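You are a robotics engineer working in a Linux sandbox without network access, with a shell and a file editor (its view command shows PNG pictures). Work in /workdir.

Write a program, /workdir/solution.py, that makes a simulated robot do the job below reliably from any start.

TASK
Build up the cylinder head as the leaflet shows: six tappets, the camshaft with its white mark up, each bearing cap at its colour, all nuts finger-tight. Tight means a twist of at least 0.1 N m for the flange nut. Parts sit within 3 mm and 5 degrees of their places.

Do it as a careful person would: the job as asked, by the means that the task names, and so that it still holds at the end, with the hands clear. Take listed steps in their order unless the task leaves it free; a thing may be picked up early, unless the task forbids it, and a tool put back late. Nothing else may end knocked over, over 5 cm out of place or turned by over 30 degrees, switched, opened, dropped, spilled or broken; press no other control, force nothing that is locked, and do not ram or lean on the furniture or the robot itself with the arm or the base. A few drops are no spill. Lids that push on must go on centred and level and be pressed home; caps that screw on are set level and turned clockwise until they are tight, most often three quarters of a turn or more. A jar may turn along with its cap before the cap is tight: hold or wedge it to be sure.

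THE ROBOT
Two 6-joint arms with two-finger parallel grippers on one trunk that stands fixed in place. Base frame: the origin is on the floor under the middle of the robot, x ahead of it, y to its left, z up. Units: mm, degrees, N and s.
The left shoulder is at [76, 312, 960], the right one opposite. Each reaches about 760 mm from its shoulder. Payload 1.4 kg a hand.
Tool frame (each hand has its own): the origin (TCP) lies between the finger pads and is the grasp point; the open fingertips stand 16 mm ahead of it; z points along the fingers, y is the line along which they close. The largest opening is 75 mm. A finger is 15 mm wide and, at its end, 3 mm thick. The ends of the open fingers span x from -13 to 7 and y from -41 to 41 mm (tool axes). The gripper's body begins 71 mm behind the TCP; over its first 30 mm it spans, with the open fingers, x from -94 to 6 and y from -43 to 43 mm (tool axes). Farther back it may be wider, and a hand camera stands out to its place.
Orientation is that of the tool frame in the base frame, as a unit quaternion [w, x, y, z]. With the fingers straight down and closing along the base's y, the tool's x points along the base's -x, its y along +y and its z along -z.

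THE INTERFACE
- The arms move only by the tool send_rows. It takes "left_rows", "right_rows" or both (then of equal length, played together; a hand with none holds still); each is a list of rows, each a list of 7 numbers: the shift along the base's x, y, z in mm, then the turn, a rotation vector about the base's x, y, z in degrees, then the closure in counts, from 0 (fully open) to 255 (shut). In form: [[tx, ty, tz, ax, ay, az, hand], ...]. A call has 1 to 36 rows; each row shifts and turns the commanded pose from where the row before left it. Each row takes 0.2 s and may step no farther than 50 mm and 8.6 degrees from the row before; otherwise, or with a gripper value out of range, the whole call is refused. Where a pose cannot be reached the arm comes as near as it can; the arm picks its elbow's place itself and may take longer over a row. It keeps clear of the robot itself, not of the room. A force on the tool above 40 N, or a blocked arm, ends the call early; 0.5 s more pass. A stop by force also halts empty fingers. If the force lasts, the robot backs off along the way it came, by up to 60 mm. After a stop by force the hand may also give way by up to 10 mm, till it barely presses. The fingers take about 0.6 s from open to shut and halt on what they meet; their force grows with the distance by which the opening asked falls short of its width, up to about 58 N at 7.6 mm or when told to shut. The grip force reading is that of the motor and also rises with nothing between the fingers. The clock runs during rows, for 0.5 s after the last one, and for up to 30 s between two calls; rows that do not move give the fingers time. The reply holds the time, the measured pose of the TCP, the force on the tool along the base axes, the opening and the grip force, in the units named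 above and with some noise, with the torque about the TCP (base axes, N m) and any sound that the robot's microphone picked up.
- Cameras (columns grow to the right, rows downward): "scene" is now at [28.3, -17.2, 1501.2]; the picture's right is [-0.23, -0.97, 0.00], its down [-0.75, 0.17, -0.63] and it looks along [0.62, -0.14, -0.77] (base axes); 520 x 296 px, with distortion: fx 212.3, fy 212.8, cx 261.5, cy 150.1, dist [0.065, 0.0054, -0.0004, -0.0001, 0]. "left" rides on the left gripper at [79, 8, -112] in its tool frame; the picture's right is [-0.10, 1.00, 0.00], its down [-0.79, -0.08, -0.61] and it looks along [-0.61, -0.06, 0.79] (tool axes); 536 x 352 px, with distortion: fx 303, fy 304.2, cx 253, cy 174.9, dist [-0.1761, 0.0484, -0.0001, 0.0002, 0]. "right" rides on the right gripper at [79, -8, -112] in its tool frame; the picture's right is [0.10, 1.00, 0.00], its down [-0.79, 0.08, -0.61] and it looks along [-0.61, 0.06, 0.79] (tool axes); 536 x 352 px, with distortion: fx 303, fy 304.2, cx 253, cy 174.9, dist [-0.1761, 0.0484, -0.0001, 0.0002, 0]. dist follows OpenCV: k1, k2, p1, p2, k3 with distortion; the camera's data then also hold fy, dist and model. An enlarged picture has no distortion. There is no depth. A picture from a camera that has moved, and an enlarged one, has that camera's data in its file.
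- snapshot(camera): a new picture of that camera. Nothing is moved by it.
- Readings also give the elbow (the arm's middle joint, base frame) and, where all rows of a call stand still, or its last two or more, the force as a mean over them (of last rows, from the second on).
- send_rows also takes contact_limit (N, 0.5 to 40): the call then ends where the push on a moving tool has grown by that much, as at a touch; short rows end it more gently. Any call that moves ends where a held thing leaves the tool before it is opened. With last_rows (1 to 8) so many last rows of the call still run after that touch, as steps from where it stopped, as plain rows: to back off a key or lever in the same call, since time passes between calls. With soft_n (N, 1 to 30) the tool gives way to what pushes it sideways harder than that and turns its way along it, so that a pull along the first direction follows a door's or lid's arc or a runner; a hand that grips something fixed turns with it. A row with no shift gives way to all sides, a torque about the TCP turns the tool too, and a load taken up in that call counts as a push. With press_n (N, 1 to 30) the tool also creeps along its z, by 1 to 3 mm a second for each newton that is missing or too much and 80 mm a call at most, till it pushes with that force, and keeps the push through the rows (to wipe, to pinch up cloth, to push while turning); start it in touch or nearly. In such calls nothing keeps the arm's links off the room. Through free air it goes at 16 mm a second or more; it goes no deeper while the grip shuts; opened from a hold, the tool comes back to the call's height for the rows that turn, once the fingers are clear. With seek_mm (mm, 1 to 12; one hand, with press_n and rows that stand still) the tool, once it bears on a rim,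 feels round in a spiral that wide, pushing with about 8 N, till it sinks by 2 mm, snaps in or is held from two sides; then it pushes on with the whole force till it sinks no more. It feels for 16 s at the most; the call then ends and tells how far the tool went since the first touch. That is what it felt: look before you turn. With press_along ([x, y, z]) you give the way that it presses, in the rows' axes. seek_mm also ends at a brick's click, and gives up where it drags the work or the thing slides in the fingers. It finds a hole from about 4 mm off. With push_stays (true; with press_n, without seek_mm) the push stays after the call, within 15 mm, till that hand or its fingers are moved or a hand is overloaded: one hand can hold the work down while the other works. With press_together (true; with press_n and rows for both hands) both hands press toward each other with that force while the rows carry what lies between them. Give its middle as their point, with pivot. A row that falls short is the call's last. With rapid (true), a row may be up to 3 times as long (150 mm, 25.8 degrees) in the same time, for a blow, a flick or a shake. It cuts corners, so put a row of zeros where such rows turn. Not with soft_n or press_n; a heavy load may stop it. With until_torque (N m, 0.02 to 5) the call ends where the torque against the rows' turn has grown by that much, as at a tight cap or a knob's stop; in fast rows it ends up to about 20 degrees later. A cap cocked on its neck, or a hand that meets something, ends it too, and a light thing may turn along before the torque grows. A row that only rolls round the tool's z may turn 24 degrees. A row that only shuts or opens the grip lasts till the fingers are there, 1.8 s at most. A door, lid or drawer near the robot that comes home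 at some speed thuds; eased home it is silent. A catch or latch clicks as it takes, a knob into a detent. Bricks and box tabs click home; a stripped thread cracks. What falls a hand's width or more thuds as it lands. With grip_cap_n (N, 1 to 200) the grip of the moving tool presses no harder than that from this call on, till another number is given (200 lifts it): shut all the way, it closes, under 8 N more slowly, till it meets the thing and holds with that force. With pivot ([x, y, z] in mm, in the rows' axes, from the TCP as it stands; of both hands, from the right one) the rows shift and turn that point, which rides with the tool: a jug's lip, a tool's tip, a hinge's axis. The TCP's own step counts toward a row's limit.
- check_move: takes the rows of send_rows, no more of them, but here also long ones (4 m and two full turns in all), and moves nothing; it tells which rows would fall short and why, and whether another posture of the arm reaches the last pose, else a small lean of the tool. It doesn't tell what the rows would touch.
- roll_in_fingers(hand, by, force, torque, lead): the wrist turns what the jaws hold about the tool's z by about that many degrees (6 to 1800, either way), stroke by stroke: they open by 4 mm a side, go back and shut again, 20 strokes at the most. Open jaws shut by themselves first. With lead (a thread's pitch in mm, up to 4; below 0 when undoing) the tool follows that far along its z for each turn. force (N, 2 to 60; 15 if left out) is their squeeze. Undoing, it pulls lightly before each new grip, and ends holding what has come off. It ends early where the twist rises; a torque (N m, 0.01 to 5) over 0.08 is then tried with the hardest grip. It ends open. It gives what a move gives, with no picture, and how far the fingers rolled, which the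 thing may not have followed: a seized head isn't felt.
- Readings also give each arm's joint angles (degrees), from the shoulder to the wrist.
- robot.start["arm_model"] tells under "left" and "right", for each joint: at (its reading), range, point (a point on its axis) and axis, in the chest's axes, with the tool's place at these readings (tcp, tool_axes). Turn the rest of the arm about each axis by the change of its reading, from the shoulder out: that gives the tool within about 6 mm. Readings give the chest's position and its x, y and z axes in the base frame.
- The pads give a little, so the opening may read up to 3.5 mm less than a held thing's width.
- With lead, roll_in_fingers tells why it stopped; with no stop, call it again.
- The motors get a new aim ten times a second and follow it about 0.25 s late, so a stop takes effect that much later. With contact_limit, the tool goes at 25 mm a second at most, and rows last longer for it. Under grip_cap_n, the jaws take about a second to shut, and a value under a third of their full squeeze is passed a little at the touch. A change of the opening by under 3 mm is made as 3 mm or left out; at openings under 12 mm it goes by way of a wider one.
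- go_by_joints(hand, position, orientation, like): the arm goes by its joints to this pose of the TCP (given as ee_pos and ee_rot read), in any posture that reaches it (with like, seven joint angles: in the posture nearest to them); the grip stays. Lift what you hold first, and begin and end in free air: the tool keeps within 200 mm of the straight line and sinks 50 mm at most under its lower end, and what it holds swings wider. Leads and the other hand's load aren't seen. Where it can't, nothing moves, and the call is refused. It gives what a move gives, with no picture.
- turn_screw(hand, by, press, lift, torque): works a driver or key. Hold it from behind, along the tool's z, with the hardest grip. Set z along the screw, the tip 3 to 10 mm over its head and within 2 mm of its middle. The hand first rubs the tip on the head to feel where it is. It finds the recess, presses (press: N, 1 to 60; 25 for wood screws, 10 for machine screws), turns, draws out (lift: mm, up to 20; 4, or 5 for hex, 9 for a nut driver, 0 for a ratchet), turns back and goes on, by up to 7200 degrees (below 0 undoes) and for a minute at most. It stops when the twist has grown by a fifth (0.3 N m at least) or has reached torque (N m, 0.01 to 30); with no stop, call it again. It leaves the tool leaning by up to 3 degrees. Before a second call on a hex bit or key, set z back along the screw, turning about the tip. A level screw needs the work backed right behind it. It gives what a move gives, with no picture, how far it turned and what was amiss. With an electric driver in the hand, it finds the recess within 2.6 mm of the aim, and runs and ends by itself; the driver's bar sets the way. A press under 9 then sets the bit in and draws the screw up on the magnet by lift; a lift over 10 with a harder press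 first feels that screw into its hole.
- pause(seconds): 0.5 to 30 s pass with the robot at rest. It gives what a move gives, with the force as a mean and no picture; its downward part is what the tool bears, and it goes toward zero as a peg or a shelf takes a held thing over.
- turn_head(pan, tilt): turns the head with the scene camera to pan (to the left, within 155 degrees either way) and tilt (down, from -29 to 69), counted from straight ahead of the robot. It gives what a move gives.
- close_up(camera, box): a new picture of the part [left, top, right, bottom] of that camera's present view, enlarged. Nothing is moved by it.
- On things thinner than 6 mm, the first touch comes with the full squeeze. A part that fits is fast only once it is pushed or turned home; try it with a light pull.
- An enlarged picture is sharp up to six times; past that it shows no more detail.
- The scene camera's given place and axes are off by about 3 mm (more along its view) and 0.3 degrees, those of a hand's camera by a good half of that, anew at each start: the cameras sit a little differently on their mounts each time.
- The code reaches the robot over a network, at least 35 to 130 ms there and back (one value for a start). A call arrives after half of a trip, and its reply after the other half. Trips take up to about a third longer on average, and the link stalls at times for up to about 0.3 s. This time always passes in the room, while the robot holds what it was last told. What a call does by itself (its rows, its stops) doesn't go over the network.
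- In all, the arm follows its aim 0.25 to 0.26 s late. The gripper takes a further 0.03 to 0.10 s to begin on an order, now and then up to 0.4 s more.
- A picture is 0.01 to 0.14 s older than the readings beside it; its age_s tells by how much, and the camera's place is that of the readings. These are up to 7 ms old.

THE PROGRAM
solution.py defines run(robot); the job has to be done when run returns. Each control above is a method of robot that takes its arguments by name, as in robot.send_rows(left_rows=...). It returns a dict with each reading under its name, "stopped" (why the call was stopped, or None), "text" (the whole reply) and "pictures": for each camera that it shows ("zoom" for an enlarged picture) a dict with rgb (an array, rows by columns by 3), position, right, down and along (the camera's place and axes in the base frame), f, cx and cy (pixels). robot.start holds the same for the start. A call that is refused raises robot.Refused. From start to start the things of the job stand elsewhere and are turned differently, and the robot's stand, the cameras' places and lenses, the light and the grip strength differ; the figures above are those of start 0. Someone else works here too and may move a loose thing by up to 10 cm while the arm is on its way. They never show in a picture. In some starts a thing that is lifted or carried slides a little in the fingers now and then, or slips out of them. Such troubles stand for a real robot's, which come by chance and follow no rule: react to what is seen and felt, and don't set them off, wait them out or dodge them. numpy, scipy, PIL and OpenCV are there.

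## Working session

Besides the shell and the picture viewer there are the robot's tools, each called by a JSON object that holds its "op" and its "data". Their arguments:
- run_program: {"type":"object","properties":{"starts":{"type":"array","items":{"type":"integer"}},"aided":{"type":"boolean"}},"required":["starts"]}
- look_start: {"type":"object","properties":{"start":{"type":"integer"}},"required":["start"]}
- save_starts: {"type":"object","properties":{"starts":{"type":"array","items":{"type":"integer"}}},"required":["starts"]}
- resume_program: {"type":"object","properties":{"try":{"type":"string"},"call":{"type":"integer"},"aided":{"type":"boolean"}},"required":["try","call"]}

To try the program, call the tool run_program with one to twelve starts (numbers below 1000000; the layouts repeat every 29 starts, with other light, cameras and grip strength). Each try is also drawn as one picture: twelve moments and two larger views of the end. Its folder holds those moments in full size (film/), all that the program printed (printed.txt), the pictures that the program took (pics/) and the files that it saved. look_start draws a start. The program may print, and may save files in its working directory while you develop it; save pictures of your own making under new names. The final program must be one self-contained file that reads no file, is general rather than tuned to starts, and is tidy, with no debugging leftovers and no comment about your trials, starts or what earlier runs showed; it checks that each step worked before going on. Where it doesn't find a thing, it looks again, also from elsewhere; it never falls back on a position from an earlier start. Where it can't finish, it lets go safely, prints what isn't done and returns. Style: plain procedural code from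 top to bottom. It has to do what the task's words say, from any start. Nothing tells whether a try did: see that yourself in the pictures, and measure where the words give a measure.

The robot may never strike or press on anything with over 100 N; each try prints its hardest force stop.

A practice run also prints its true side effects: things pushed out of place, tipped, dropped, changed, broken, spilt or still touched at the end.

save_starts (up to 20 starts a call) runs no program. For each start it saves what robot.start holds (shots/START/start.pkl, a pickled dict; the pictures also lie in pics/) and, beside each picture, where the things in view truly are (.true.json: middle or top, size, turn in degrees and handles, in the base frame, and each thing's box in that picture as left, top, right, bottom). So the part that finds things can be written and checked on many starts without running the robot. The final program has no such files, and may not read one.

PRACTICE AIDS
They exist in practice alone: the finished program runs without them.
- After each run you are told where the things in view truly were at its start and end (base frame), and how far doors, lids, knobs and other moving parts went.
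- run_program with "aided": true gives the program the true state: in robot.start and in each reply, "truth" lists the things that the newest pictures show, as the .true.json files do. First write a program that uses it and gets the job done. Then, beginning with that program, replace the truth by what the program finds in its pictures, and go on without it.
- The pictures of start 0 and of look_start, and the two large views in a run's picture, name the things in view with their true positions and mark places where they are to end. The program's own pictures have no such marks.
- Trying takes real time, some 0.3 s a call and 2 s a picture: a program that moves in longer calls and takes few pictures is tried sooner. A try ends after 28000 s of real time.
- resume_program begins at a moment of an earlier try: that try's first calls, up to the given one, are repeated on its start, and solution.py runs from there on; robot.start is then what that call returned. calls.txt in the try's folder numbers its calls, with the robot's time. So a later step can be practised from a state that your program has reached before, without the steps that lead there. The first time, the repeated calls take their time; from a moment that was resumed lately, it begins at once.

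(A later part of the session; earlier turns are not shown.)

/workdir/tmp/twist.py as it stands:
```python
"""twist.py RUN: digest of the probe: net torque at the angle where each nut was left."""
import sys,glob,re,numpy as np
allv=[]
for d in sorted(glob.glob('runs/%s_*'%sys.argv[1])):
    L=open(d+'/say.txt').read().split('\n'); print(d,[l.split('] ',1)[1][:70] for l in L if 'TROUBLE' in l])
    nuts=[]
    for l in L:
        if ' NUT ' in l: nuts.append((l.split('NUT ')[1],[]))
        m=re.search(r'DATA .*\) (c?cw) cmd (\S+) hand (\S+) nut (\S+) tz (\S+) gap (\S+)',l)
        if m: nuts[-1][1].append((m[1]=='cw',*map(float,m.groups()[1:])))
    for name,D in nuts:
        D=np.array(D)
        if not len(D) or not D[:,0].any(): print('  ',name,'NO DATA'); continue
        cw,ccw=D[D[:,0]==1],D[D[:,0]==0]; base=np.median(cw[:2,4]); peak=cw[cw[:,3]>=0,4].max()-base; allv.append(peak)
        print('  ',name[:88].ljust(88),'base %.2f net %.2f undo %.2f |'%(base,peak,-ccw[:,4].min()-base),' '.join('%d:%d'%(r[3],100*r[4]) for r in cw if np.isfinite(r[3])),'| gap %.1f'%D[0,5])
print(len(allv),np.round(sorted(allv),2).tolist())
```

{"op": "run_program", "data": {"starts": [6032,6037,6054,6057,6049,6045], "aided": true}}

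```text
start 6032: the program ran to its end; ended at 3956 s after 2244 calls; force stops 0; side effects: none; picture: runs/075_start6032/film.png
truly, at the start (base frame, mm): bucket tappet middle [530.0, 177.0, 752.0], turned 26.0 degrees; bucket tappet middle [591.0, 195.0, 752.0], turned -96.0 degrees; bucket tappet middle [507.0, 381.0, 752.0], turned -110.0 degrees; bucket tappet middle [704.0, 173.0, 752.0], turned 15.0 degrees; bucket tappet middle [646.0, 196.0, 752.0], turned 131.0 degrees; bucket tappet middle [603.0, 290.0, 752.0], turned -96.0 degrees; camshaft middle [429.0, -342.0, 775.0], turned -94.0 degrees; red-marked bearing cap middle [542.0, -425.0, 749.0], turned 129.0 degrees; yellow-marked bearing cap middle [755.0, -303.0, 749.0], turned -129.0 degrees; flange nut middle [492.0, 103.0, 745.0], turned -146.0 degrees; flange nut middle [402.0, 340.0, 745.0], turned 18.0 degrees; flange nut middle [461.0, 249.0, 745.0], turned 62.0 degrees; flange nut middle [398.0, 93.0, 745.0], turned 1.0 degrees; flange nut middle [435.0, 205.0, 745.0], turned 135.0 degrees; flange nut middle [486.0, 298.0, 745.0], turned 30.0 degrees; camshaft cradle middle [428.0, -356.0, 757.0], turned -94.0 degrees
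truly, at the end (base frame, mm): bucket tappet middle [625.0, -30.0, 828.0], turned 22.0 degrees; bucket tappet middle [625.0, -110.0, 828.0], turned -89.0 degrees; bucket tappet middle [625.0, -70.0, 828.0], turned -43.0 degrees; bucket tappet middle [625.0, -150.0, 828.0], turned 14.0 degrees; bucket tappet middle [625.0, 10.0, 828.0], turned 77.0 degrees; bucket tappet middle [625.0, 50.0, 828.0], turned -149.0 degrees; camshaft middle [625.0, -37.0, 855.0], turned -90.0 degrees; red-marked bearing cap middle [625.0, 30.0, 864.0], turned 89.0 degrees; yellow-marked bearing cap middle [625.0, -50.0, 864.0], turned -91.0 degrees; blue-marked bearing cap middle [625.0, -130.0, 864.0], turned 90.0 degrees; flange nut middle [601.0, -50.0, 879.0], turned 167.0 degrees; flange nut middle [601.0, -130.0, 879.0], turned 36.0 degrees; flange nut middle [649.0, -130.0, 879.0], turned 39.0 degrees; flange nut middle [649.0, -50.0, 879.0], turned -22.0 degrees; flange nut middle [601.0, 30.0, 879.0], turned 48.0 degrees; flange nut middle [649.0, 30.0, 879.0], turned -63.0 degrees
At the tappet: the tappet is not where it was
At the nut: the right arm did not get there: out of reach
At the nut: the right arm did not get there: out of reach
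At the nut: the right arm did not get there: out of reach
The head is built up and all nuts are tight.

start 6037: the program ran to its end; ended at 3654 s after 2052 calls; force stops 0; side effects: none; picture: runs/075_start6037/film.png
truly, at the start (base frame, mm): bucket tappet middle [531.0, 200.0, 752.0], turned 66.0 degrees; bucket tappet middle [451.0, 322.0, 752.0], turned -66.0 degrees; bucket tappet middle [505.0, 354.0, 752.0], turned 127.0 degrees; bucket tappet middle [648.0, 241.0, 752.0], turned 37.0 degrees; bucket tappet middle [519.0, 286.0, 752.0], turned 81.0 degrees; bucket tappet middle [679.0, 405.0, 752.0], turned 134.0 degrees; camshaft middle [411.0, -155.0, 775.0], turned -83.0 degrees; red-marked bearing cap middle [550.0, -265.0, 749.0], turned -11.0 degrees; flange nut middle [426.0, 223.0, 745.0], turned 95.0 degrees; flange nut middle [352.0, 210.0, 745.0], turned -154.0 degrees; flange nut middle [392.0, 290.0, 745.0], turned -14.0 degrees; flange nut middle [442.0, 127.0, 745.0], turned -24.0 degrees; flange nut middle [580.0, 282.0, 745.0], turned -47.0 degrees; flange nut middle [420.0, 371.0, 745.0], turned 2.0 degrees; camshaft cradle middle [413.0, -169.0, 757.0], turned -83.0 degrees
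truly, at the end (base frame, mm): bucket tappet middle [575.0, -20.0, 828.0], turned 179.0 degrees; bucket tappet middle [575.0, 60.0, 828.0], turned 37.0 degrees; bucket tappet middle [575.0, -100.0, 828.0], turned 114.0 degrees; bucket tappet middle [575.0, -60.0, 828.0], turned 72.0 degrees; camshaft middle [575.0, 13.0, 855.0], turned -90.0 degrees; red-marked bearing cap middle [575.0, 80.0, 864.0], turned -91.0 degrees; yellow-marked bearing cap middle [575.0, 0.0, 864.0], turned -90.0 degrees; blue-marked bearing cap middle [575.0, -80.0, 864.0], turned -90.0 degrees; flange nut middle [599.0, 80.0, 879.0], turned 23.0 degrees; flange nut middle [599.0, -80.0, 879.0], turned 159.0 degrees; flange nut middle [551.0, -80.0, 879.0], turned -36.0 degrees; flange nut middle [599.0, 0.0, 879.0], turned -69.0 degrees; flange nut middle [551.0, 0.0, 879.0], turned -71.0 degrees; flange nut middle [551.0, 80.0, 879.0], turned -95.0 degrees
At the tappet: the tappet is not where it was
The head is built up and all nuts are tight.

start 6054: the program ran to its end; ended at 3598 s after 2046 calls; force stops 0; side effects: none; picture: runs/075_start6054/film.png
truly, at the start (base frame, mm): bucket tappet middle [451.0, 192.0, 752.0], turned 42.0 degrees; bucket tappet middle [436.0, 248.0, 752.0], turned -58.0 degrees; bucket tappet middle [466.0, 326.0, 752.0], turned -142.0 degrees; bucket tappet middle [545.0, 206.0, 752.0], turned 158.0 degrees; bucket tappet middle [549.0, 270.0, 752.0], turned -77.0 degrees; bucket tappet middle [593.0, 354.0, 752.0], turned -56.0 degrees; camshaft middle [360.0, -175.0, 775.0], turned -99.0 degrees; red-marked bearing cap middle [610.0, -351.0, 749.0], turned -35.0 degrees; yellow-marked bearing cap middle [503.0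, -317.0, 749.0], turned -4.0 degrees; blue-marked bearing cap middle [726.0, -232.0, 749.0], turned 20.0 degrees; flange nut middle [324.0, 144.0, 745.0], turned -29.0 degrees; flange nut middle [320.0, 255.0, 745.0], turned 154.0 degrees; flange nut middle [339.0, 327.0, 745.0], turned -6.0 degrees; flange nut middle [298.0, 36.0, 745.0], turned -62.0 degrees; flange nut middle [496.0, 244.0, 745.0], turned 45.0 degrees; flange nut middle [338.0, 215.0, 745.0], turned -7.0 degrees
truly, at the end (base frame, mm): bucket tappet middle [525.0, -20.0, 828.0], turned 72.0 degrees; bucket tappet middle [525.0, -100.0, 828.0], turned -89.0 degrees; bucket tappet middle [525.0, 60.0, 828.0], turned 103.0 degrees; bucket tappet middle [525.0, -60.0, 828.0], turned 158.0 degrees; bucket tappet middle [525.0, 20.0, 828.0], turned -139.0 degrees; bucket tappet middle [525.0, 100.0, 828.0], turned -137.0 degrees; camshaft middle [525.0, 13.0, 855.0], turned -90.0 degrees; red-marked bearing cap middle [525.0, 80.0, 864.0], turned -90.0 degrees; yellow-marked bearing cap middle [525.0, 0.0, 864.0], turned -91.0 degrees; blue-marked bearing cap middle [525.0, -80.0, 864.0], turned -90.0 degrees; flange nut middle [549.0, 80.0, 879.0], turned 33.0 degrees; flange nut middle [501.0, -80.0, 879.0], turned 178.0 degrees; flange nut middle [501.0, 80.0, 879.0], turned 29.0 degrees; flange nut middle [501.0, 0.0, 879.0], turned 28.0 degrees; flange nut middle [549.0, 0.0, 879.0], turned 48.0 degrees; flange nut middle [549.0, -80.0, 879.0], turned -61.0 degrees
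The head is built up and all nuts are tight.

start 6057: the program ran to its end; ended at 3416 s after 1944 calls; force stops 1, the hardest at 40 N; side effects: none; picture: runs/075_start6057/film.png
truly, at the start (base frame, mm): bucket tappet middle [353.0, 49.0, 752.0], turned 57.0 degrees; bucket tappet middle [509.0, 265.0, 752.0], turned -142.0 degrees; bucket tappet middle [590.0, 378.0, 752.0], turned 43.0 degrees; bucket tappet middle [507.0, 211.0, 752.0], turned -5.0 degrees; bucket tappet middle [544.0, 154.0, 752.0], turned 114.0 degrees; bucket tappet middle [697.0, 300.0, 752.0], turned 32.0 degrees; camshaft middle [347.0, -179.0, 775.0], turned -69.0 degrees; red-marked bearing cap middle [485.0, -277.0, 749.0], turned 172.0 degrees; yellow-marked bearing cap middle [493.0, -362.0, 749.0], turned 143.0 degrees; blue-marked bearing cap middle [586.0, -254.0, 749.0], turned -33.0 degrees; flange nut middle [275.0, 89.0, 745.0], turned 104.0 degrees; flange nut middle [304.0, 196.0, 745.0], turned 108.0 degrees; flange nut middle [344.0, 383.0, 745.0], turned 87.0 degrees; flange nut middle [430.0, 204.0, 745.0], turned -73.0 degrees; flange nut middle [310.0, 133.0, 745.0], turned 96.0 degrees; flange nut middle [361.0, 322.0, 745.0], turned -16.0 degrees
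truly, at the end (base frame, mm): bucket tappet middle [475.0, 10.0, 828.0], turned -151.0 degrees; bucket tappet middle [475.0, 50.0, 828.0], turned -58.0 degrees; bucket tappet middle [475.0, -70.0, 828.0], turned 96.0 degrees; bucket tappet middle [475.0, -110.0, 828.0], turned 23.0 degrees; bucket tappet middle [475.0, -150.0, 828.0], turned 77.0 degrees; camshaft middle [475.0, -37.0, 855.0], turned -90.0 degrees; red-marked bearing cap middle [475.0, 30.0, 864.0], turned 89.0 degrees; yellow-marked bearing cap middle [475.0, -50.0, 864.0], turned 89.0 degrees; blue-marked bearing cap middle [475.0, -130.0, 864.0], turned -91.0 degrees; flange nut middle [451.0, -50.0, 879.0], turned 43.0 degrees; flange nut middle [499.0, -130.0, 879.0], turned 33.0 degrees; flange nut middle [451.0, 30.0, 879.0], turned 103.0 degrees; flange nut middle [499.0, 30.0, 879.0], turned -58.0 degrees; flange nut middle [499.0, -50.0, 879.0], turned 45.0 degrees; flange nut middle [451.0, -130.0, 879.0], turned -125.0 degrees; camshaft cradle middle [352.0, -191.0, 757.0], turned -69.0 degrees
At the nut: the right arm did not get there: stopped in row 1 (right hand): the force on the tool passed its limit at 40 N (the readings are from after the stop); the commanded pose is now the measured one
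The head is built up and all nuts are tight.

start 6049: the program ran to its end; ended at 3425 s after 1915 calls; force stops 1, the hardest at 40 N; side effects: none; picture: runs/075_start6049/film.png
truly, at the start (base frame, mm): bucket tappet middle [528.0, 119.0, 752.0], turned 170.0 degrees; bucket tappet middle [562.0, 213.0, 752.0], turned -108.0 degrees; bucket tappet middle [501.0, 177.0, 752.0], turned -116.0 degrees; bucket tappet middle [656.0, 109.0, 752.0], turned 34.0 degrees; bucket tappet middle [637.0, 183.0, 752.0], turned 39.0 degrees; bucket tappet middle [680.0, 242.0, 752.0], turned -47.0 degrees; camshaft middle [335.0, -310.0, 775.0], turned -87.0 degrees; red-marked bearing cap middle [448.0, -415.0, 749.0], turned 66.0 degrees; yellow-marked bearing cap middle [367.0, -496.0, 749.0], turned 71.0 degrees; blue-marked bearing cap middle [529.0, -301.0, 749.0], turned 139.0 degrees; flange nut middle [411.0, 21.0, 745.0], turned -41.0 degrees; flange nut middle [324.0, 109.0, 745.0], turned -14.0 degrees; flange nut middle [318.0, 267.0, 745.0], turned 43.0 degrees; flange nut middle [422.0, 112.0, 745.0], turned -80.0 degrees; flange nut middle [370.0, 140.0, 745.0], turned -52.0 degrees; flange nut middle [280.0, 122.0, 745.0], turned 85.0 degrees
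truly, at the end (base frame, mm): bucket tappet middle [525.0, -40.0, 828.0], turned -89.0 degrees; bucket tappet middle [525.0, 0.0, 828.0], turned -157.0 degrees; bucket tappet middle [525.0, -200.0, 828.0], turned 135.0 degrees; bucket tappet middle [525.0, -120.0, 828.0], turned 131.0 degrees; bucket tappet middle [525.0, -160.0, 828.0], turned -128.0 degrees; camshaft middle [525.0, -87.0, 855.0], turned -90.0 degrees; red-marked bearing cap middle [525.0, -20.0, 864.0], turned 90.0 degrees; yellow-marked bearing cap middle [525.0, -100.0, 864.0], turned 89.0 degrees; blue-marked bearing cap middle [525.0, -180.0, 864.0], turned 89.0 degrees; flange nut middle [549.0, -100.0, 879.0], turned -43.0 degrees; flange nut middle [549.0, -20.0, 879.0], turned -75.0 degrees; flange nut middle [501.0, -180.0, 879.0], turned -18.0 degrees; flange nut middle [549.0, -180.0, 879.0], turned -137.0 degrees; flange nut middle [501.0, -20.0, 879.0], turned -90.0 degrees; flange nut middle [501.0, -100.0, 879.0], turned 12.0 degrees; camshaft cradle middle [335.0, -324.0, 757.0], turned -87.0 degrees
At the tappet: the left arm did not get there: stopped in row 11 (left hand): the force on the tool passed its limit at 40 N (the readings are from after the stop); the commanded pose is now the measured one
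The head is built up and all nuts are tight.

start 6045: the program ran to its end; ended at 3173 s after 1807 calls; force stops 0; side effects: none; picture: runs/075_start6045/film.png
truly, at the start (base frame, mm): bucket tappet middle [447.0, 144.0, 752.0], turned 144.0 degrees; bucket tappet middle [471.0, 242.0, 752.0], turned 84.0 degrees; bucket tappet middle [397.0, 339.0, 752.0], turned -128.0 degrees; bucket tappet middle [601.0, 17.0, 752.0], turned -43.0 degrees; bucket tappet middle [609.0, 199.0, 752.0], turned -130.0 degrees; bucket tappet middle [402.0, 223.0, 752.0], turned -19.0 degrees; camshaft middle [282.0, -229.0, 775.0], turned -90.0 degrees; red-marked bearing cap middle [416.0, -483.0, 749.0], turned 97.0 degrees; yellow-marked bearing cap middle [593.0, -432.0, 749.0], turned -113.0 degrees; blue-marked bearing cap middle [429.0, -274.0, 749.0], turned -116.0 degrees; flange nut middle [355.0, -25.0, 745.0], turned -45.0 degrees; flange nut middle [286.0, 211.0, 745.0], turned -112.0 degrees; flange nut middle [402.0, 270.0, 745.0], turned 23.0 degrees; flange nut middle [340.0, -73.0, 745.0], turned -142.0 degrees; flange nut middle [251.0, -12.0, 745.0], turned -12.0 degrees; flange nut middle [348.0, 221.0, 745.0], turned -168.0 degrees
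truly, at the end (base frame, mm): bucket tappet middle [475.0, 10.0, 828.0], turned 164.0 degrees; bucket tappet middle [475.0, 50.0, 828.0], turned -37.0 degrees; bucket tappet middle [475.0, -150.0, 828.0], turned 84.0 degrees; bucket tappet middle [475.0, -110.0, 828.0], turned 149.0 degrees; bucket tappet middle [475.0, -70.0, 828.0], turned 24.0 degrees; camshaft middle [475.0, -37.0, 855.0], turned -90.0 degrees; red-marked bearing cap middle [475.0, 30.0, 864.0], turned 89.0 degrees; yellow-marked bearing cap middle [475.0, -50.0, 864.0], turned -90.0 degrees; blue-marked bearing cap middle [475.0, -130.0, 864.0], turned -90.0 degrees; flange nut middle [499.0, 30.0, 879.0], turned -74.0 degrees; flange nut middle [499.0, -130.0, 879.0], turned -174.0 degrees; flange nut middle [451.0, 30.0, 879.0], turned 38.0 degrees; flange nut middle [499.0, -50.0, 879.0], turned 138.0 degrees; flange nut middle [451.0, -50.0, 879.0], turned -89.0 degrees; flange nut middle [451.0, -130.0, 879.0], turned 126.0 degrees; camshaft cradle middle [281.0, -242.0, 757.0], turned -90.0 degrees
At the tappet: the tappet is not where it was
The head is built up and all nuts are tight.
```

```bash
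cd /workdir; C=230 N=90 ./py tmp/twist.py 075 2>&1 | tail -70
```

```text
runs/075_start6032 ['TROUBLE At the tappet: the tappet is not where it was', 'TROUBLE At the nut: the right arm did not get there: out of reach', 'TROUBLE At the nut: the right arm did not get there: out of reach', 'TROUBLE At the
   (24, 0) right tilt 55 range 50.0 -10.0 a0 8 true yaw -22.0 left at -22.0                 base 0.07 net 0.30 undo 0.18 | 22:6 18:8 15:11 11:14 9:16 5:24 3:31 1:37 0:37 | gap 12.4
   (-24, 0) right tilt 50 range 50.0 -10.0 a0 17 true yaw 167.0 left at 167.0               base 0.09 net 0.30 undo 0.20 | 22:9 18:8 15:11 12:15 9:23 6:25 4:32 1:38 1:38 0:36 | gap 12.4
   (24, 80) left tilt 55 range 10.0 -50.0 a0 -33 true yaw -63.0 left at -63.0               base 0.08 net 0.29 undo 0.14 | 23:6 19:10 15:10 11:17 8:19 5:23 3:28 0:37 | gap 12.4
   (-24, 80) left tilt 50 range 15.0 -45.0 a0 -42 true yaw 48.0 left at 48.0                base 0.10 net 0.27 undo 0.19 | 22:10 19:9 15:8 12:14 9:19 6:25 3:30 1:33 0:37 | gap 12.4
   (24, -80) right tilt 55 range 45.0 -15.0 a0 9 true yaw 39.0 left at 39.0                 base 0.08 net 0.31 undo 0.22 | 22:9 18:7 15:11 12:10 9:24 6:27 3:34 1:39 0:36 | gap 12.4
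   (-24, -80) right tilt 45 range 40.0 -20.0 a0 6 true yaw 36.0 left at 36.0                base 0.08 net 0.29 undo 0.17 | 30:7 27:8 23:9 19:5 15:13 12:17 9:23 6:28 4:31 2:35 1:36 0:36 | gap 12.4
runs/075_start6037 ['TROUBLE At the tappet: the tappet is not where it was', 'TROUBLE The head is built up and all nuts are tight.']
   (24, 0) right tilt 55 range 55.0 -5.0 a0 21 true yaw -70.0 left at -70.0                 base 0.08 net 0.25 undo 0.18 | 23:7 19:8 15:7 12:13 9:18 6:20 4:31 1:32 0:33 | gap 12.4
   (-24, 0) right tilt 50 range 50.0 -10.0 a0 19 true yaw -71.0 left at -71.0               base 0.06 net 0.30 undo 0.22 | 22:6 19:5 15:8 12:12 9:16 6:25 4:29 1:36 0:33 | gap 12.4
   (24, 80) left tilt 55 range 30.0 -30.0 a0 -7 true yaw 22.0 left at 22.0                  base 0.07 net 0.30 undo 0.19 | 23:6 19:8 16:11 12:14 9:18 7:26 4:27 2:37 2:36 1:31 | gap 12.4
   (-24, 80) left tilt 50 range 30.0 -90.0 a0 -66 true yaw -95.0 left at -95.0              base 0.07 net 0.26 undo 0.20 | 22:6 18:7 15:13 11:18 8:23 6:25 3:30 1:31 1:33 0:28 | gap 12.4
   (24, -80) right tilt 50 range 45.0 -15.0 a0 9 true yaw 159.0 left at 159.0               base 0.06 net 0.31 undo 0.18 | 22:6 18:6 15:7 12:13 9:19 6:25 3:27 1:35 0:37 | gap 12.4
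   (-24, -80) right tilt 55 range 85.0 -35.0 a0 -7 true yaw -37.0 left at -37.0             base 0.09 net 0.27 undo 0.17 | 22:8 19:9 15:9 12:16 9:18 6:28 4:31 1:36 1:30 1:33 | gap 12.4
runs/075_start6045 ['TROUBLE At the tappet: the tappet is not where it was', 'TROUBLE The head is built up and all nuts are tight.']
   (24, 0) right tilt 45 range 90.0 -30.0 a0 47 true yaw 137.0 left at 137.0                base 0.07 net 0.32 undo 0.20 | 22:6 18:8 15:10 12:15 9:22 7:26 4:33 2:39 2:37 1:35 | gap 12.5
   (-24, 0) right tilt 30 range 95.0 -25.0 a0 1 true yaw -88.0 left at -93.0                base 0.06 net 0.23 undo 0.14 | 21:6 18:5 14:9 10:9 7:20 4:22 1:28 -1:30 | gap 12.2
   (24, 80) left tilt 38 range 20.0 -100.0 a0 -43 true yaw -73.0 left at -73.0              base 0.05 net 0.35 undo 0.23 | 21:4 18:6 14:9 12:15 9:20 6:23 4:33 1:40 -1:38 | gap 12.2
   (-24, 80) left tilt 50 range -45.0 -105.0 a0 -112 true yaw 38.0 left at 38.0             base 0.06 net 0.24 undo 0.16 | 22:6 18:6 15:11 12:15 8:18 6:22 3:28 0:30 | gap 12.2
   (24, -80) right tilt 30 range 80.0 -40.0 a0 35 true yaw -175.0 left at -175.0            base 0.07 net 0.29 undo 0.22 | 22:6 18:7 17:11 13:16 10:22 7:29 4:31 2:35 2:35 1:36 1:31 | gap 12.5
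   (-24, -80) right tilt 10 range 85.0 -35.0 a0 37 true yaw 127.0 left at 121.0             base 0.05 net 0.19 undo 0.04 | 22:5 18:4 14:6 10:4 7:12 4:19 1:24 -1:30 | gap 12.2
runs/075_start6049 ['TROUBLE At the tappet: the left arm did not get there: stopped in row ', 'TROUBLE The head is built up and all nuts are tight.']
   (24, 0) right tilt 50 range 80.0 -40.0 a0 -12 true yaw -43.0 left at -43.0               base 0.06 net 0.29 undo 0.17 | 23:7 19:4 15:10 12:13 9:17 6:27 3:33 0:35 | gap 12.2
   (-24, 0) right tilt 38 range 85.0 -35.0 a0 42 true yaw 12.0 left at 12.0                 base 0.32 net 0.14 undo 0.14 | 1:35 1:28 1:27 1:24 1:17 1:16 1:8 1:2 1:-1 1:-3 1:14 1:39 1:45 0:43 | gap 12.7
   (24, 80) right tilt 55 range 30.0 -30.0 a0 15 true yaw -75.0 left at -75.0               base 0.08 net 0.37 undo 0.23 | 22:7 18:9 15:13 12:20 9:24 6:33 3:41 0:45 | gap 12.2
   (-24, 80) right tilt 38 range 95.0 -25.0 a0 -1 true yaw -91.0 left at -91.0              base 0.07 net 0.40 undo 0.30 | 22:7 19:7 16:17 12:21 9:31 7:33 4:42 2:43 1:47 1:41 | gap 12.2
   (24, -80) right tilt 45 range 75.0 -45.0 a0 14 true yaw -137.0 left at -137.0            base 0.06 net 0.38 undo 0.17 | 23:6 19:5 15:8 12:15 9:19 6:28 3:37 0:43 | gap 12.0
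   (-24, -80) right tilt 30 range 75.0 -45.0 a0 12 true yaw -18.0 left at -18.0             base 0.08 net 0.37 undo 0.23 | 22:7 18:8 15:15 12:21 10:27 7:34 4:41 1:45 0:44 | gap 12.2
runs/075_start6054 ['TROUBLE The head is built up and all nuts are tight.']
   (24, 0) left tilt 50 range 10.0 -50.0 a0 -42 true yaw 48.0 left at 48.0                  base 0.08 net 0.34 undo 0.20 | 21:9 18:7 14:13 12:17 8:21 6:30 3:32 1:42 0:39 | gap 12.2
   (-24, 0) left tilt 45 range 25.0 -95.0 a0 -62 true yaw 28.0 left at 28.0                 base 0.07 net 0.32 undo 0.21 | 21:5 18:8 14:13 12:18 9:20 6:32 3:36 1:38 1:38 0:39 | gap 12.2
   (24, 80) left tilt 55 range 30.0 -90.0 a0 -57 true yaw 33.0 left at 33.0                 base 0.07 net 0.35 undo 0.20 | 22:6 18:8 14:12 12:14 9:24 6:28 3:32 1:34 0:42 | gap 12.2
   (-24, 80) left tilt 30 range 30.0 -30.0 a0 -1 true yaw 29.0 left at 29.0                 base 0.07 net 0.34 undo 0.22 | 22:5 18:7 14:10 11:17 9:22 6:28 3:33 1:38 0:40 | gap 12.2
   (24, -80) right tilt 50 range 45.0 -15.0 a0 28 true yaw -62.0 left at -62.0              base 0.09 net 0.34 undo 0.26 | 31:8 27:9 23:10 20:12 16:14 13:17 11:25 8:28 6:34 3:39 1:35 1:43 1:32 | gap 12.2
   (-24, -80) right tilt 55 range 85.0 -35.0 a0 27 true yaw 177.0 left at 177.0             base 0.09 net 0.32 undo 0.19 | 22:9 19:9 15:13 12:18 9:23 7:28 5:33 2:39 1:38 1:40 | gap 12.2
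runs/075_start6057 ['TROUBLE At the nut: the right arm did not get there: stopped in row 1 ', 'TROUBLE The head is built up and all nuts are tight.']
   (24, 0) right tilt 45 range 90.0 -30.0 a0 17 true yaw 46.0 left at 46.0                  base 0.06 net 0.35 undo 0.24 | 23:6 19:4 16:11 13:17 10:22 6:30 4:37 1:40 -1:45 | gap 12.2
   (-24, 0) right tilt 30 range 95.0 -25.0 a0 13 true yaw 43.0 left at 43.0                 base 0.36 net 0.10 undo 0.05 | 1:36 1:35 1:30 1:24 1:19 1:14 1:9 1:0 1:-5 1:-8 1:10 1:34 1:46 1:41 0:43 | gap 12.6
   (24, 80) right tilt 45 range 100.0 -20.0 a0 34 true yaw -56.0 left at -56.0              base 0.09 net 0.30 undo 0.15 | 22:11 18:7 15:11 12:13 9:22 7:26 3:33 1:39 -2:43 | gap 12.2
   (-24, 80) right tilt 45 range 105.0 45.0 a0 73 true yaw 103.0 left at 103.0              base 0.07 net 0.35 undo 0.27 | 23:7 20:6 16:13 12:17 9:24 6:34 4:33 1:41 0:38 | gap 12.2
   (24, -80) right tilt 30 range 80.0 -40.0 a0 3 true yaw 33.0 left at 33.0                 base 0.08 net 0.30 undo 0.17 | 23:8 20:8 16:10 12:12 9:20 6:27 3:32 0:38 | gap 12.1
   (-24, -80) right tilt 10 range 85.0 -35.0 a0 26 true yaw -124.0 left at -124.0           base 0.07 net 0.39 undo 0.27 | 22:7 19:7 15:13 12:17 9:23 7:28 4:36 1:46 -1:45 | gap 12.2
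36 [0.1, 0.14, 0.19, 0.23, 0.24, 0.25, 0.26, 0.27, 0.27, 0.29, 0.29, 0.3, 0.3, 0.3, 0.3, 0.3, 0.3, 0.3, 0.3, 0.31, 0.31, 0.32, 0.32, 0.32, 0.34, 0.34, 0.34, 0.34, 0.35, 0.35, 0.35, 0.37, 0.37, 0.38, 0.38, 0.4]
```

```bash
cd /workdir; cat src/8_nuts.py; cat src/9_job.py; cat mk.sh; ls
```

```text
# ---------------------------------------------------------------- turning the nuts
# The fingers hold the nut while the whole hand swings round the stud, stroke by stroke.

PITCH, NUT_OPENING, FLANGE_WIDTH = 1.25, 28, 14.15
# A tight nut shows this twist (N m, the arm's own friction included) while its corners widen the grip by this much.
TWIST, WIDENING = 0.25, 0.45


def stroke_for(part):
    """The hand, its grip and the first and last azimuth of the handiest stroke round a nut."""
    x, y = part['place']
    around = [(T, solid) for T, solid in obstacles(part) if solid[:2] != (x, y) or solid[6] != STUD_TOP]
    azimuths, options = np.arange(170, -171, -5.0), []
    for hand, tilt in itertools.product(HANDS, TILTS):
        poses = shift(x, y, KINDS['nut']['seat']) @ spin(2, azimuths) @ pinch(4, tilt)
        costs = np.max([pose_costs(hand, shift(0, 0, up) @ poses, NUT_OPENING, around, 3, 14 - up) for up in (0, 7)], 0)
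        for span in (120, 60, 55, 50, 45, 40, 35):
            worst = np.lib.stride_tricks.sliding_window_view(costs, span // 5 + 1).max(1)
            first = azimuths[worst.argmin()]
            cost = 3 * worst.min() + 1500 / span + 25 * (span % 60 > 0) + 0.15 * abs(tilt - 10)
            options.append((cost, hand, pinch(4, tilt), first, first - span))
    cost, *stroke = cheapest(options)
    if cost == np.inf:
        raise Trouble('no hand can turn the %s' % part['name'])
    return stroke


def nut_height(hand, part, heights):
    """Measures the height of a nut on its stud, near one of the heights; the first if it does not show."""
    view = take(hand, (*part['place'], np.mean(heights) + 5), 100)
    masked = dict(view, barred=view['barred'].copy())
    bar(masked, shift(*part['place'], 0), [(0, 0, 0, 0, 7, min(heights), max(heights) + 10)])
    sight_head(hand, [masked])
    fits = [fit([dict(view, pose=camera_pose(hand))], nut_model, shift(*part['place'], height) @ turn,
                spread(0.5, 0.5, 3, 2, 2, 20), blurs=(8, 5, 3, 1.7, 1)) for height in heights for turn in turns_of('nut')]
    T, _, support = max(fits, key=lambda result: result[2])
    return T[2, 3] if support > 0.3 else heights[0]


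def tighten(part):
    """Runs a nut down its stud until it stands on the cap so fast that it forces the fingers apart."""
    hand, grip, first, last = stroke_for(part)
    arm, seat, height = arms[hand], KINDS['nut']['seat'], part['pose'][2, 3]
    lowest, offset = seat + 0.4, np.zeros(3)

    def at(azimuth):
        return shift(*part['place'], max(height - 2, lowest)) @ spin(2, azimuth) @ grip

    def swing(start, end, aside=(0, 0, 0), **options):
        azimuths = np.linspace(start, end, int(np.ceil(abs(end - start) / 7)) + 1)[1:]
        follow(hand, list(joints_for(hand, shift(aside) @ at(azimuths))), free=False, **options)

    def stands_fast():
        """Turns the nut step by step, feeling it after each."""
        narrowest, steps = set_fingers(hand, 0, 40), np.linspace(first, last, round((first - last) / 6) + 1)
        for start, end in zip(steps, steps[1:]):
            swing(start, end)
            narrowest = min(narrowest, arm['gap'])
            if 9 < narrowest < arm['gap'] - WIDENING and arm['twist'] > TWIST:
                return True
        return False

    def stroke():
        """Turns the nut once. Tells whether it 'turned', is 'tight', or has 'slid' from the fingers."""
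        try:
            if height - PITCH * (first - last) / 360 < seat + 0.5:
                return 'tight' if stands_fast() else 'turned'
            swing(first, last, regrip=0, grip_cap_n=40)
        except Trouble as stop:
            if 'left the tool' not in str(stop):
                raise
            return 'slid'
        return 'turned'

    world['failures'].append((hand, at(first)))
    travel(hand, over(hand, at(first), 26), NUT_OPENING)
    find_head_again(hand)
    height = nut_height(hand, part, [height])
    line(hand, at(first), 5)
    missed, unseen = 0, np.inf
    for _ in range(int(4500 / (first - last))):
        if unseen >= 350 or height < seat + 1:
            height, unseen = nut_height(hand, part, [height]), 0
        settle(hand, at(first), (4, 4, 2.8, 6, 6, 12), PADS, tries=2)
        outcome = stroke()
        if outcome == 'tight':
            world['failures'].pop()
            set_fingers(hand, NUT_OPENING)
            return lift(hand)
        reached = np.clip(heading(tool_pose(hand) @ inv(grip)), last, first - 1)
        lowest += 0.8 * (arm['gap'] > FLANGE_WIDTH and height < seat + 1)
        if 9 < arm['gap'] < 16.8:
            height, unseen = max(seat, height - PITCH * (first - reached) / 360), unseen + first - last
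        else:
            missed, unseen = missed + 1, np.inf
        if outcome == 'slid':
            set_fingers(hand, NUT_OPENING)
            go_by_joints(hand, resting(hand, arm['q']))
        swing(reached, first, offset, regrip=NUT_OPENING)
        if outcome == 'turned':
            offset = np.clip(offset + 0.7 * miss_at(hand, at(first), PADS, False)[0][:3], -6, 6)
        if missed > 5:
            break
    raise Trouble('the %s does not become tight' % part['name'])


# ---------------------------------------------------------------- the job

STEPS = ([('tappet', (0, y)) for y in BORES] + [('camshaft', (0, 0))] + [(colour + ' cap', (0, y)) for colour, y in BEARINGS.items()]
         + [('nut', (x, BEARINGS[colour])) for colour in ('yellow', 'red', 'blue') for x in (STUD_X, -STUD_X)])
HIDING_PLACES = [(105, 70), (105, -70)] + [(x, y) for y in (220, -220, 0, 420, -420) for x in (-170, 0, 170) if y or x < 0]


def mishaps():
    """What can end a step; a ValueError comes from a fit or a posture that has no solution."""
    return Trouble, ValueError, world['robot'].Refused


def park(*hands):
    for hand in hands:
        if np.abs(arms[hand]['q'] - parked(hand)).max() > 8:
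            travel(hand, parked(hand))
            go_by_joints(hand, parked(hand))


def clear_for(hand):
    park(*set(HANDS) - {hand})


def get_bearings(hand):
    """Learns an arm's errors from two looks at the head, with the arm well short of its full length."""
    s, seen = HANDS[hand], 0
    for place, azimuth in (((-70, 70 * s, 110), -25), ((-40, 60 * s, 90), -60), ((-90, 30 * s, 110), -40), ((-60, 90 * s, 130), -50)):
        ways = [shift(place) @ spin(2, azimuth * s) @ shift(-back, 0, 0) @ reach(0, 25) for back in range(0, 240, 10)]
        ways = joints_for(hand, np.array(ways))
        follow(hand, [ways[np.minimum(joint_room(ways), 22).argmax()]], 30)
        calm(hand)
        seen += sight_head(hand, [take(hand)], 18 if seen else 45) > 0.4
        if seen == 2:
            return park(hand)
    raise Trouble('the %s hand does not see the head' % hand)


def get_ready():
    for hand in HANDS:
        go_by_joints(hand, parked(hand))
    find_head()
    survey()
    for hand in HANDS:
        find_fingers(hand)
        get_bearings(hand)


def loose(name):
    return [part for part in world['parts'] if part['name'] == name and part['state'] == 'loose']


def search(name):
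    """Looks for a missing part with the hands' cameras: behind the head, and everywhere if there is no other like it."""
    known = loose(name)
    for spot in HIDING_PLACES[:2 if known else None]:
        hand, q = vantage(spot)
        if hand:
            clear_for(hand)
            travel(hand, q, OPEN)
            view = take(hand)
            sight_head(hand, [view])
            guesses = [(score, middle(kind_of(hinted), tries[0]), view, None) for score, hinted, tries, _ in recognise([view])
                       if hinted != 'camshaft' and (hinted == 'nut') == (name == 'nut')]
            if not loose(name) and name != 'camshaft':
                find_fallen(name, guesses)
            if len(loose(name)) > len(known):
                return loose(name)[len(known):]
    return known


def bring(parts, place):
    """Brings one of the parts to a place on the head, by way of the table where it needs another grip."""
    mouth = shift(*place, KINDS[parts[0]['kind']]['mouth'])
    for _ in range(12):
        upright = [part for part in parts if stands(part) or part['kind'] == 'camshaft']
        cost, *plan = rescue([part for part in parts if not stands(part) and part['kind'] != 'camshaft'])
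        if upright and cost == np.inf:
            cost, *plan = route(upright, mouth)
        if parts[0]['kind'] != 'camshaft' and (cost == np.inf or misses_at(plan[0]['kind'], plan[0]['pose']) > 1):
            effort, part = min(((raking(part)[0], part) for part in parts), key=lambda option: option[0])
            if effort < np.inf:
                return rake(part)
        if cost == np.inf:
            break
        part, hand, turn, grip, spots = plan
        clear_for(hand)
        if not pick(hand, part, turn, grip):
            continue
        if spots:
            put_down(hand, spots)
            continue
        insert(hand, mouth)
        world['parts'] = [other for other in world['parts'] if other is not part]
        return
    raise Trouble('no hand can bring the %s to its place' % parts[0]['name'])


def is_seated(part, within):
    """Whether a part is seen to lie within that distance of its place, and the camshaft with its mark up."""
    off = step_between(shift(*part['place'], KINDS[part['kind']]['seat']), part['pose'])
    return np.linalg.norm(off[:3]) < within and (part['kind'] != 'camshaft' or np.linalg.norm(off[3:]) < 3.5)


def make_safe():
    """Puts down whatever is held, and takes both hands clear."""
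    for hand, arm in arms.items():
        for _ in range(3):
            try:
                if arm['part']:
                    lift(hand)
                    put_down(hand, free_spots(arm['part']))
                elif np.abs(arm['q'] - parked(hand)).max() > 8:
                    set_fingers(hand, min(OPEN, arm['gap'] + 14) * (arm['gap'] > 3))
                    lift(hand, 48)
                park(hand)
                break
            except mishaps() as trouble:
                print('While clearing away:', trouble)


def install(name, place):
    """Keeps at one part until the scene camera shows it in its place."""
    before, tight, fruitless, pushes, presses = view_of_head(), name != 'nut', 0, 0, 0
    for attempt in range(16):
        try:
            park(*HANDS)
            part = newly_at(name, place, before, view_of_head()) if attempt else None
            if attempt and not part:
                survey()
            world['parts'] = [other for other in world['parts'] if other.get('place') != place or other['state'] == 'fitted'] + [part] * bool(part)
            if not part:
                parts = search(name) if name in missing() and (attempt % 4 < 2 or not loose(name)) else loose(name)
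                if not parts:
                    fruitless += 1
                    world['failures'].clear()
                    raise Trouble('no %s is to be found' % name)
                bring(parts, place)
            elif tight and is_seated(part, 2.5 + presses / 2):
                part.update(state='fitted', pose=shift(*place, KINDS[part['kind']]['seat']))
                return
            elif name == 'nut':
                tighten(part)
                tight = True
            elif name == 'tappet' and lean(part['pose']) > 8 and pushes < 4 and push_upright(part, 1.5 + pushes / 2):
                pushes += 1
            elif name != 'camshaft' and part['pose'][2, 3] < KINDS[part['kind']]['mouth'] - 2 and presses < 4:
                presses += 1
                press_home(part, 3 + 3 * presses)
            else:
                bring([part], place)
        except mishaps() as trouble:
            print('At the %s: %s' % (name, trouble))
            make_safe()
            if any(arm['part'] for arm in arms.values()) or fruitless > 2:
                break
    raise Trouble('the %s could not be fitted' % name)


def retighten(part):
    """Tightens a fitted nut anew, as one nut of a cap may slacken while the other is drawn down. Tells whether that worked."""
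    for _ in range(4):
        try:
            park(*HANDS)
            tighten(part)
            park(*HANDS)
            return True
        except mishaps() as trouble:
            print('At the nut:', trouble)
            make_safe()
    return False


def run(robot):
    wake(robot)
    done, slack = 0, []
    try:
        get_ready()
        for name, place in STEPS:
            if done and kind_of(name) != kind_of(STEPS[done - 1][0]):
                survey()
            install(name, place)
            done += 1
        slack = [part['place'] for part in fitted() if part['kind'] == 'nut' and not retighten(part)]
    except mishaps() as trouble:
        print('Giving up:', trouble)
        make_safe()
    for name, place in STEPS[done:]:
        print('Not done: the %s at %s on the head' % (name, place))
    for place in slack:
        print('Not done: the last tightening of the nut at %s on the head' % (place,))
    if done == len(STEPS) and not slack:
        print('The head is built up and all nuts are tight.')
#!/bin/bash
# mk.sh [experiment.py]: builds lib.py (dev import) and solution.py
cd /workdir; cat src/[0-9]*.py > lib.py
if [ -n "$1" ]; then cat lib.py hooks.py $1 > solution.py; else cp lib.py solution.py; fi
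python3 -c "import solution"
ba0.py
ba1.py
ba2.py
ba3.py
base.py
dev.py
devlib.py
dig.py
dig2.py
dv.py
ed.py
exp_0.py
exp_a.py
exp_b.py
exp_c.py
exp_d.py
exp_drop.py
exp_e.py
exp_f.py
exp_g.py
exp_h.py
exp_i.py
exp_j.py
exp_k.py
exp_l.py
exp_m.py
exp_n.py
exp_p.py
exp_q.py
exp_r.py
exp_s.py
exp_t.py
exp_u.py
exp_v.py
exp_w.py
fric.py
geo.py
hooks.py
ik.py
kin.py
lg.py
lib.py
mk.sh
mkres.py
mont.py
pics
plot.py
py
runs
shots
solution.py
src
start0
summ.py
tmp
```

```bash
cd /workdir; ls runs/075_start6032; grep -n "TROUBLE" runs/075_start6032/say.txt | cut -c1-200; grep -n -B14 -A6 "out of reach" runs/075_start6032/say.txt | cut -c1-200 | head -120
```

```text
calls.txt
film
film.png
log.txt
my
pics
printed.txt
say.txt
solution.py
states
189:[214] TROUBLE At the tappet: the tappet is not where it was
587:[719] TROUBLE At the nut: the right arm did not get there: out of reach
705:[913] TROUBLE At the nut: the right arm did not get there: out of reach
716:[936] TROUBLE At the nut: the right arm did not get there: out of reach
1257:[1901] TROUBLE The head is built up and all nuts are tight.
573-[671] settle 0.63 [18.99 -5.46 60.19]
574-[672] set_fingers 14.4
575-[684] sight right 0 0.46 [ 0.2 -0.3  0.1 -0.  -0.  -0. ] chi 0.2 q [ 18.  52.  63.  13.  64. -21.]
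576-[684] nut_height 44.2
577-[684] settle 0.2 [19.81 -5.78 62.56]
578-[685] set_fingers 12.0
579-[697] sight right 0 0.45 [ 0.3 -0.4  0.1 -0.  -0.  -0.1] chi 0.5 q [ 18.  52.  63.  13.  64. -21.]
580-[697] nut_height 44.0
581-[697] settle 0.45 [19.32 -6.9  63.64]
582-[698] set_fingers 12.0
583-[710] sight right 0 0.5 [ 0.1 -0.2  0.  -0.  -0.  -0. ] chi 0.1 q [ 18.  52.  64.  12.  65. -21.]
584-[710] nut_height 43.8
585-[710] settle 0.46 [18.04 -4.37 63.15]
586-[711] set_fingers 12.0
587:[719] TROUBLE At the nut: the right arm did not get there: out of reach
588-[720] set_fingers 41.6
589-[725] newly_at [23.92  0.17 44.59  0.7  -0.8  18.61]
590-[725] stroke_for ===== right 55 50 -10
591-[729] sight right 18 0.55 [-1.2  2.2  0.3  0.1  0.1  0.2] chi 13.1 q [ 18.  52.  58.  18.  64. -22.]
592-[730] sight right 0 0.49 [ 0. -0. -0. -0.  0. -0.] chi 0.1 q [ 18.  52.  58.  18.  64. -22.]
593-[730] nut_height 43.9
--
691-[865] settle 0.72 [-26.07  -5.88  63.63]
692-[866] set_fingers 12.0
693-[878] sight right 0 0.51 [ 0.3  0.   0.4  0.  -0.1 -0. ] chi 0.3 q [ 20.  44.  75.  15.  68. -22.]
694-[878] nut_height 44.2
695-[878] settle 0.46 [-29.21  -4.64  63.79]
696-[879] set_fingers 12.0
697-[891] sight right 0 0.5 [ 0.4 -0.2  0.4  0.  -0.1 -0.1] chi 0.8 q [ 20.  44.  74.  15.  68. -22.]
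698-[891] nut_height 43.7
699-[891] settle 0.52 [-26.84  -6.35  63.07]
700-[892] set_fingers 12.0
701-[904] sight right 0 0.5 [ 0.3 -0.2  0.2 -0.  -0.  -0.1] chi 0.4 q [ 20.  44.  74.  15.  68. -22.]
702-[904] nut_height 43.7
703-[904] settle 0.37 [-27.61  -5.11  63.46]
704-[905] set_fingers 12.0
705:[913] TROUBLE At the nut: the right arm did not get there: out of reach
706-[914] set_fingers 41.6
707-[920] newly_at [-24.06   0.27  44.3    0.63   2.   -40.87]
708-[920] stroke_for ===== right 50 50 -10
709-[924] sight right 18 0.58 [-1.   1.6  0.4  0.1  0.1  0.2] chi 8.5 q [ 20.  42.  73.  18.  68. -23.]
710-[925] sight right 0 0.53 [ 0.  0. -0. -0. -0. -0.] chi 1.2 q [ 20.  42.  73.  18.  68. -23.]
711-[925] nut_height 43.9
712-[927] sight right 0 0.52 [-0.6  0.8 -0.   0.   0.1  0.1] chi 2.9 q [ 20.  44.  75.  14.  68. -23.]
713-[927] nut_height 44.6
714-[927] settle 0.45 [-28.14  -4.15  63.54]
715-[928] set_fingers 14.0
716:[936] TROUBLE At the nut: the right arm did not get there: out of reach
717-[937] set_fingers 41.6
718-[943] newly_at [-24.06   0.28  44.33   0.71   1.85 -40.84]
719-[943] stroke_for ===== right 50 50 -10
720-[947] sight right 18 0.58 [-1.1  1.3  0.3  0.1  0.1  0.2] chi 7.9 q [ 20.  42.  71.  19.  68. -22.]
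721-[948] sight right 0 0.53 [ 0.  0. -0. -0. -0. -0.] chi 1.3 q [ 20.  42.  71.  19.  68. -22.]
722-[948] nut_height 43.9
```

```bash
cd /workdir; grep -n "out of reach" src/*.py; grep -n "def follow" -A48 src/*.py | cut -c1-190
```

```text
src/2_move.py:70:        stop = reply['stopped'] or 'out of reach' * ('out of reach' in reply['text'])
src/2_move.py:114:def follow(hand, path, gap=None, free=True, rest=1, regrip=None, push=(0, 0, 0), **options):
src/2_move.py-115-    """Follows a path of motor angles, with a `push` (N) at the fingertips; in free air it also learns each joint's lead.
src/2_move.py-116-
src/2_move.py-117-    The fingers go to `regrip` before the arm starts, or to `gap` while it moves."""
src/2_move.py-118-    arm = arms[hand]
src/2_move.py-119-    wanted, path = path, list(np.clip(path, np.minimum(LOW + 1, arm['q']), np.maximum(HIGH - 1, arm['q'])))
src/2_move.py-120-    if not (np.abs(np.subtract(wanted, path)) < 4).all():
src/2_move.py-121-        raise Trouble('the %s arm cannot reach that far' % hand)
src/2_move.py-122-    ways = np.diff([arm['q']] + list(path), axis=0)
src/2_move.py-123-    commands = [resting(hand, q) + np.clip(way / 0.05, -1, 1) * (arm['lead'][1] - arm['lead'][0]) / 2
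src/2_move.py-124-                + lead_for(hand, q, push, PADS) for q, way in zip(path, ways)]
src/2_move.py-125-    gap = next(value for value in (regrip, gap, arm['asked']) if value is not None)
src/2_move.py-126-    commands += commands[-1:] * rest
src/2_move.py-127-    if arm['load'] > HEAVY:
src/2_move.py-128-        commands += [commands[-1], slackened(hand, path[-1])]
src/2_move.py-129-    send(hand, [(q, gap) for q in [arm['aim']] * (regrip is not None) + commands], **options)
src/2_move.py-130-    for j in np.flatnonzero(np.abs(ways[-3:].sum(0)) > 1.5) if free else ():
src/2_move.py-131-        arm['lead'][int(ways[-1, j] > 0), j] += np.clip(0.3 * (path[-1][j] - arm['q'][j]), -0.25, 0.25)
src/2_move.py-132-    usual = np.array([-LEAD, LEAD])
src/2_move.py-133-    arm['lead'] = np.clip(arm['lead'], usual - 0.9 * LEAD, usual + 0.9 * LEAD)
src/2_move.py-134-
src/2_move.py-135-
src/2_move.py-136-def calm(hand):
src/2_move.py-137-    """Waits till an arm has stopped swinging."""
src/2_move.py-138-    for _ in range(8):
src/2_move.py-139-        before = tool_pose(hand)
src/2_move.py-140-        note(world['robot'].pause(seconds=0.5))
src/2_move.py-141-        if np.linalg.norm((tool_pose(hand) - before)[:3, 3]) < 0.6:
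src/2_move.py-142-            return
src/2_move.py-143-
src/2_move.py-144-
src/2_move.py-145-def straight(start, end, stride):
src/2_move.py-146-    """Poses along the straight way to `end`, at most `stride` mm apart."""
src/2_move.py-147-    step = step_between(start, end)
src/2_move.py-148-    n = int(max(np.linalg.norm(step[:3]), 6 * np.linalg.norm(step[3:])) / stride) + 1
src/2_move.py-149-    return np.array([shift(start[:3, 3]) @ pose(step * k / n) @ shift(-start[:3, 3]) @ start for k in range(1, n + 1)])
src/2_move.py-150-
src/2_move.py-151-
src/2_move.py-152-def line(hand, T, stride=20, **options):
src/2_move.py-153-    """Moves the tool along a straight line to the pose T."""
src/2_move.py-154-    follow(hand, list(joints_for(hand, straight(tool_pose(hand), T, stride))), **options)
src/2_move.py-155-
src/2_move.py-156-
src/2_move.py-157-def nudge(hand, change):
src/2_move.py-158-    """Turns the joints by small angles, and learns from how far they went."""
src/2_move.py-159-    arm = arms[hand]
src/2_move.py-160-    goal, way, side = arm['q'] + change, np.sign(change), (change > 0).astype(int)
src/2_move.py-161-    shaken = (change != 0) & SHAKEN
src/2_move.py-162-    kicked = (change != 0) & ~SHAKEN & (np.abs(change) < 0.7)
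```

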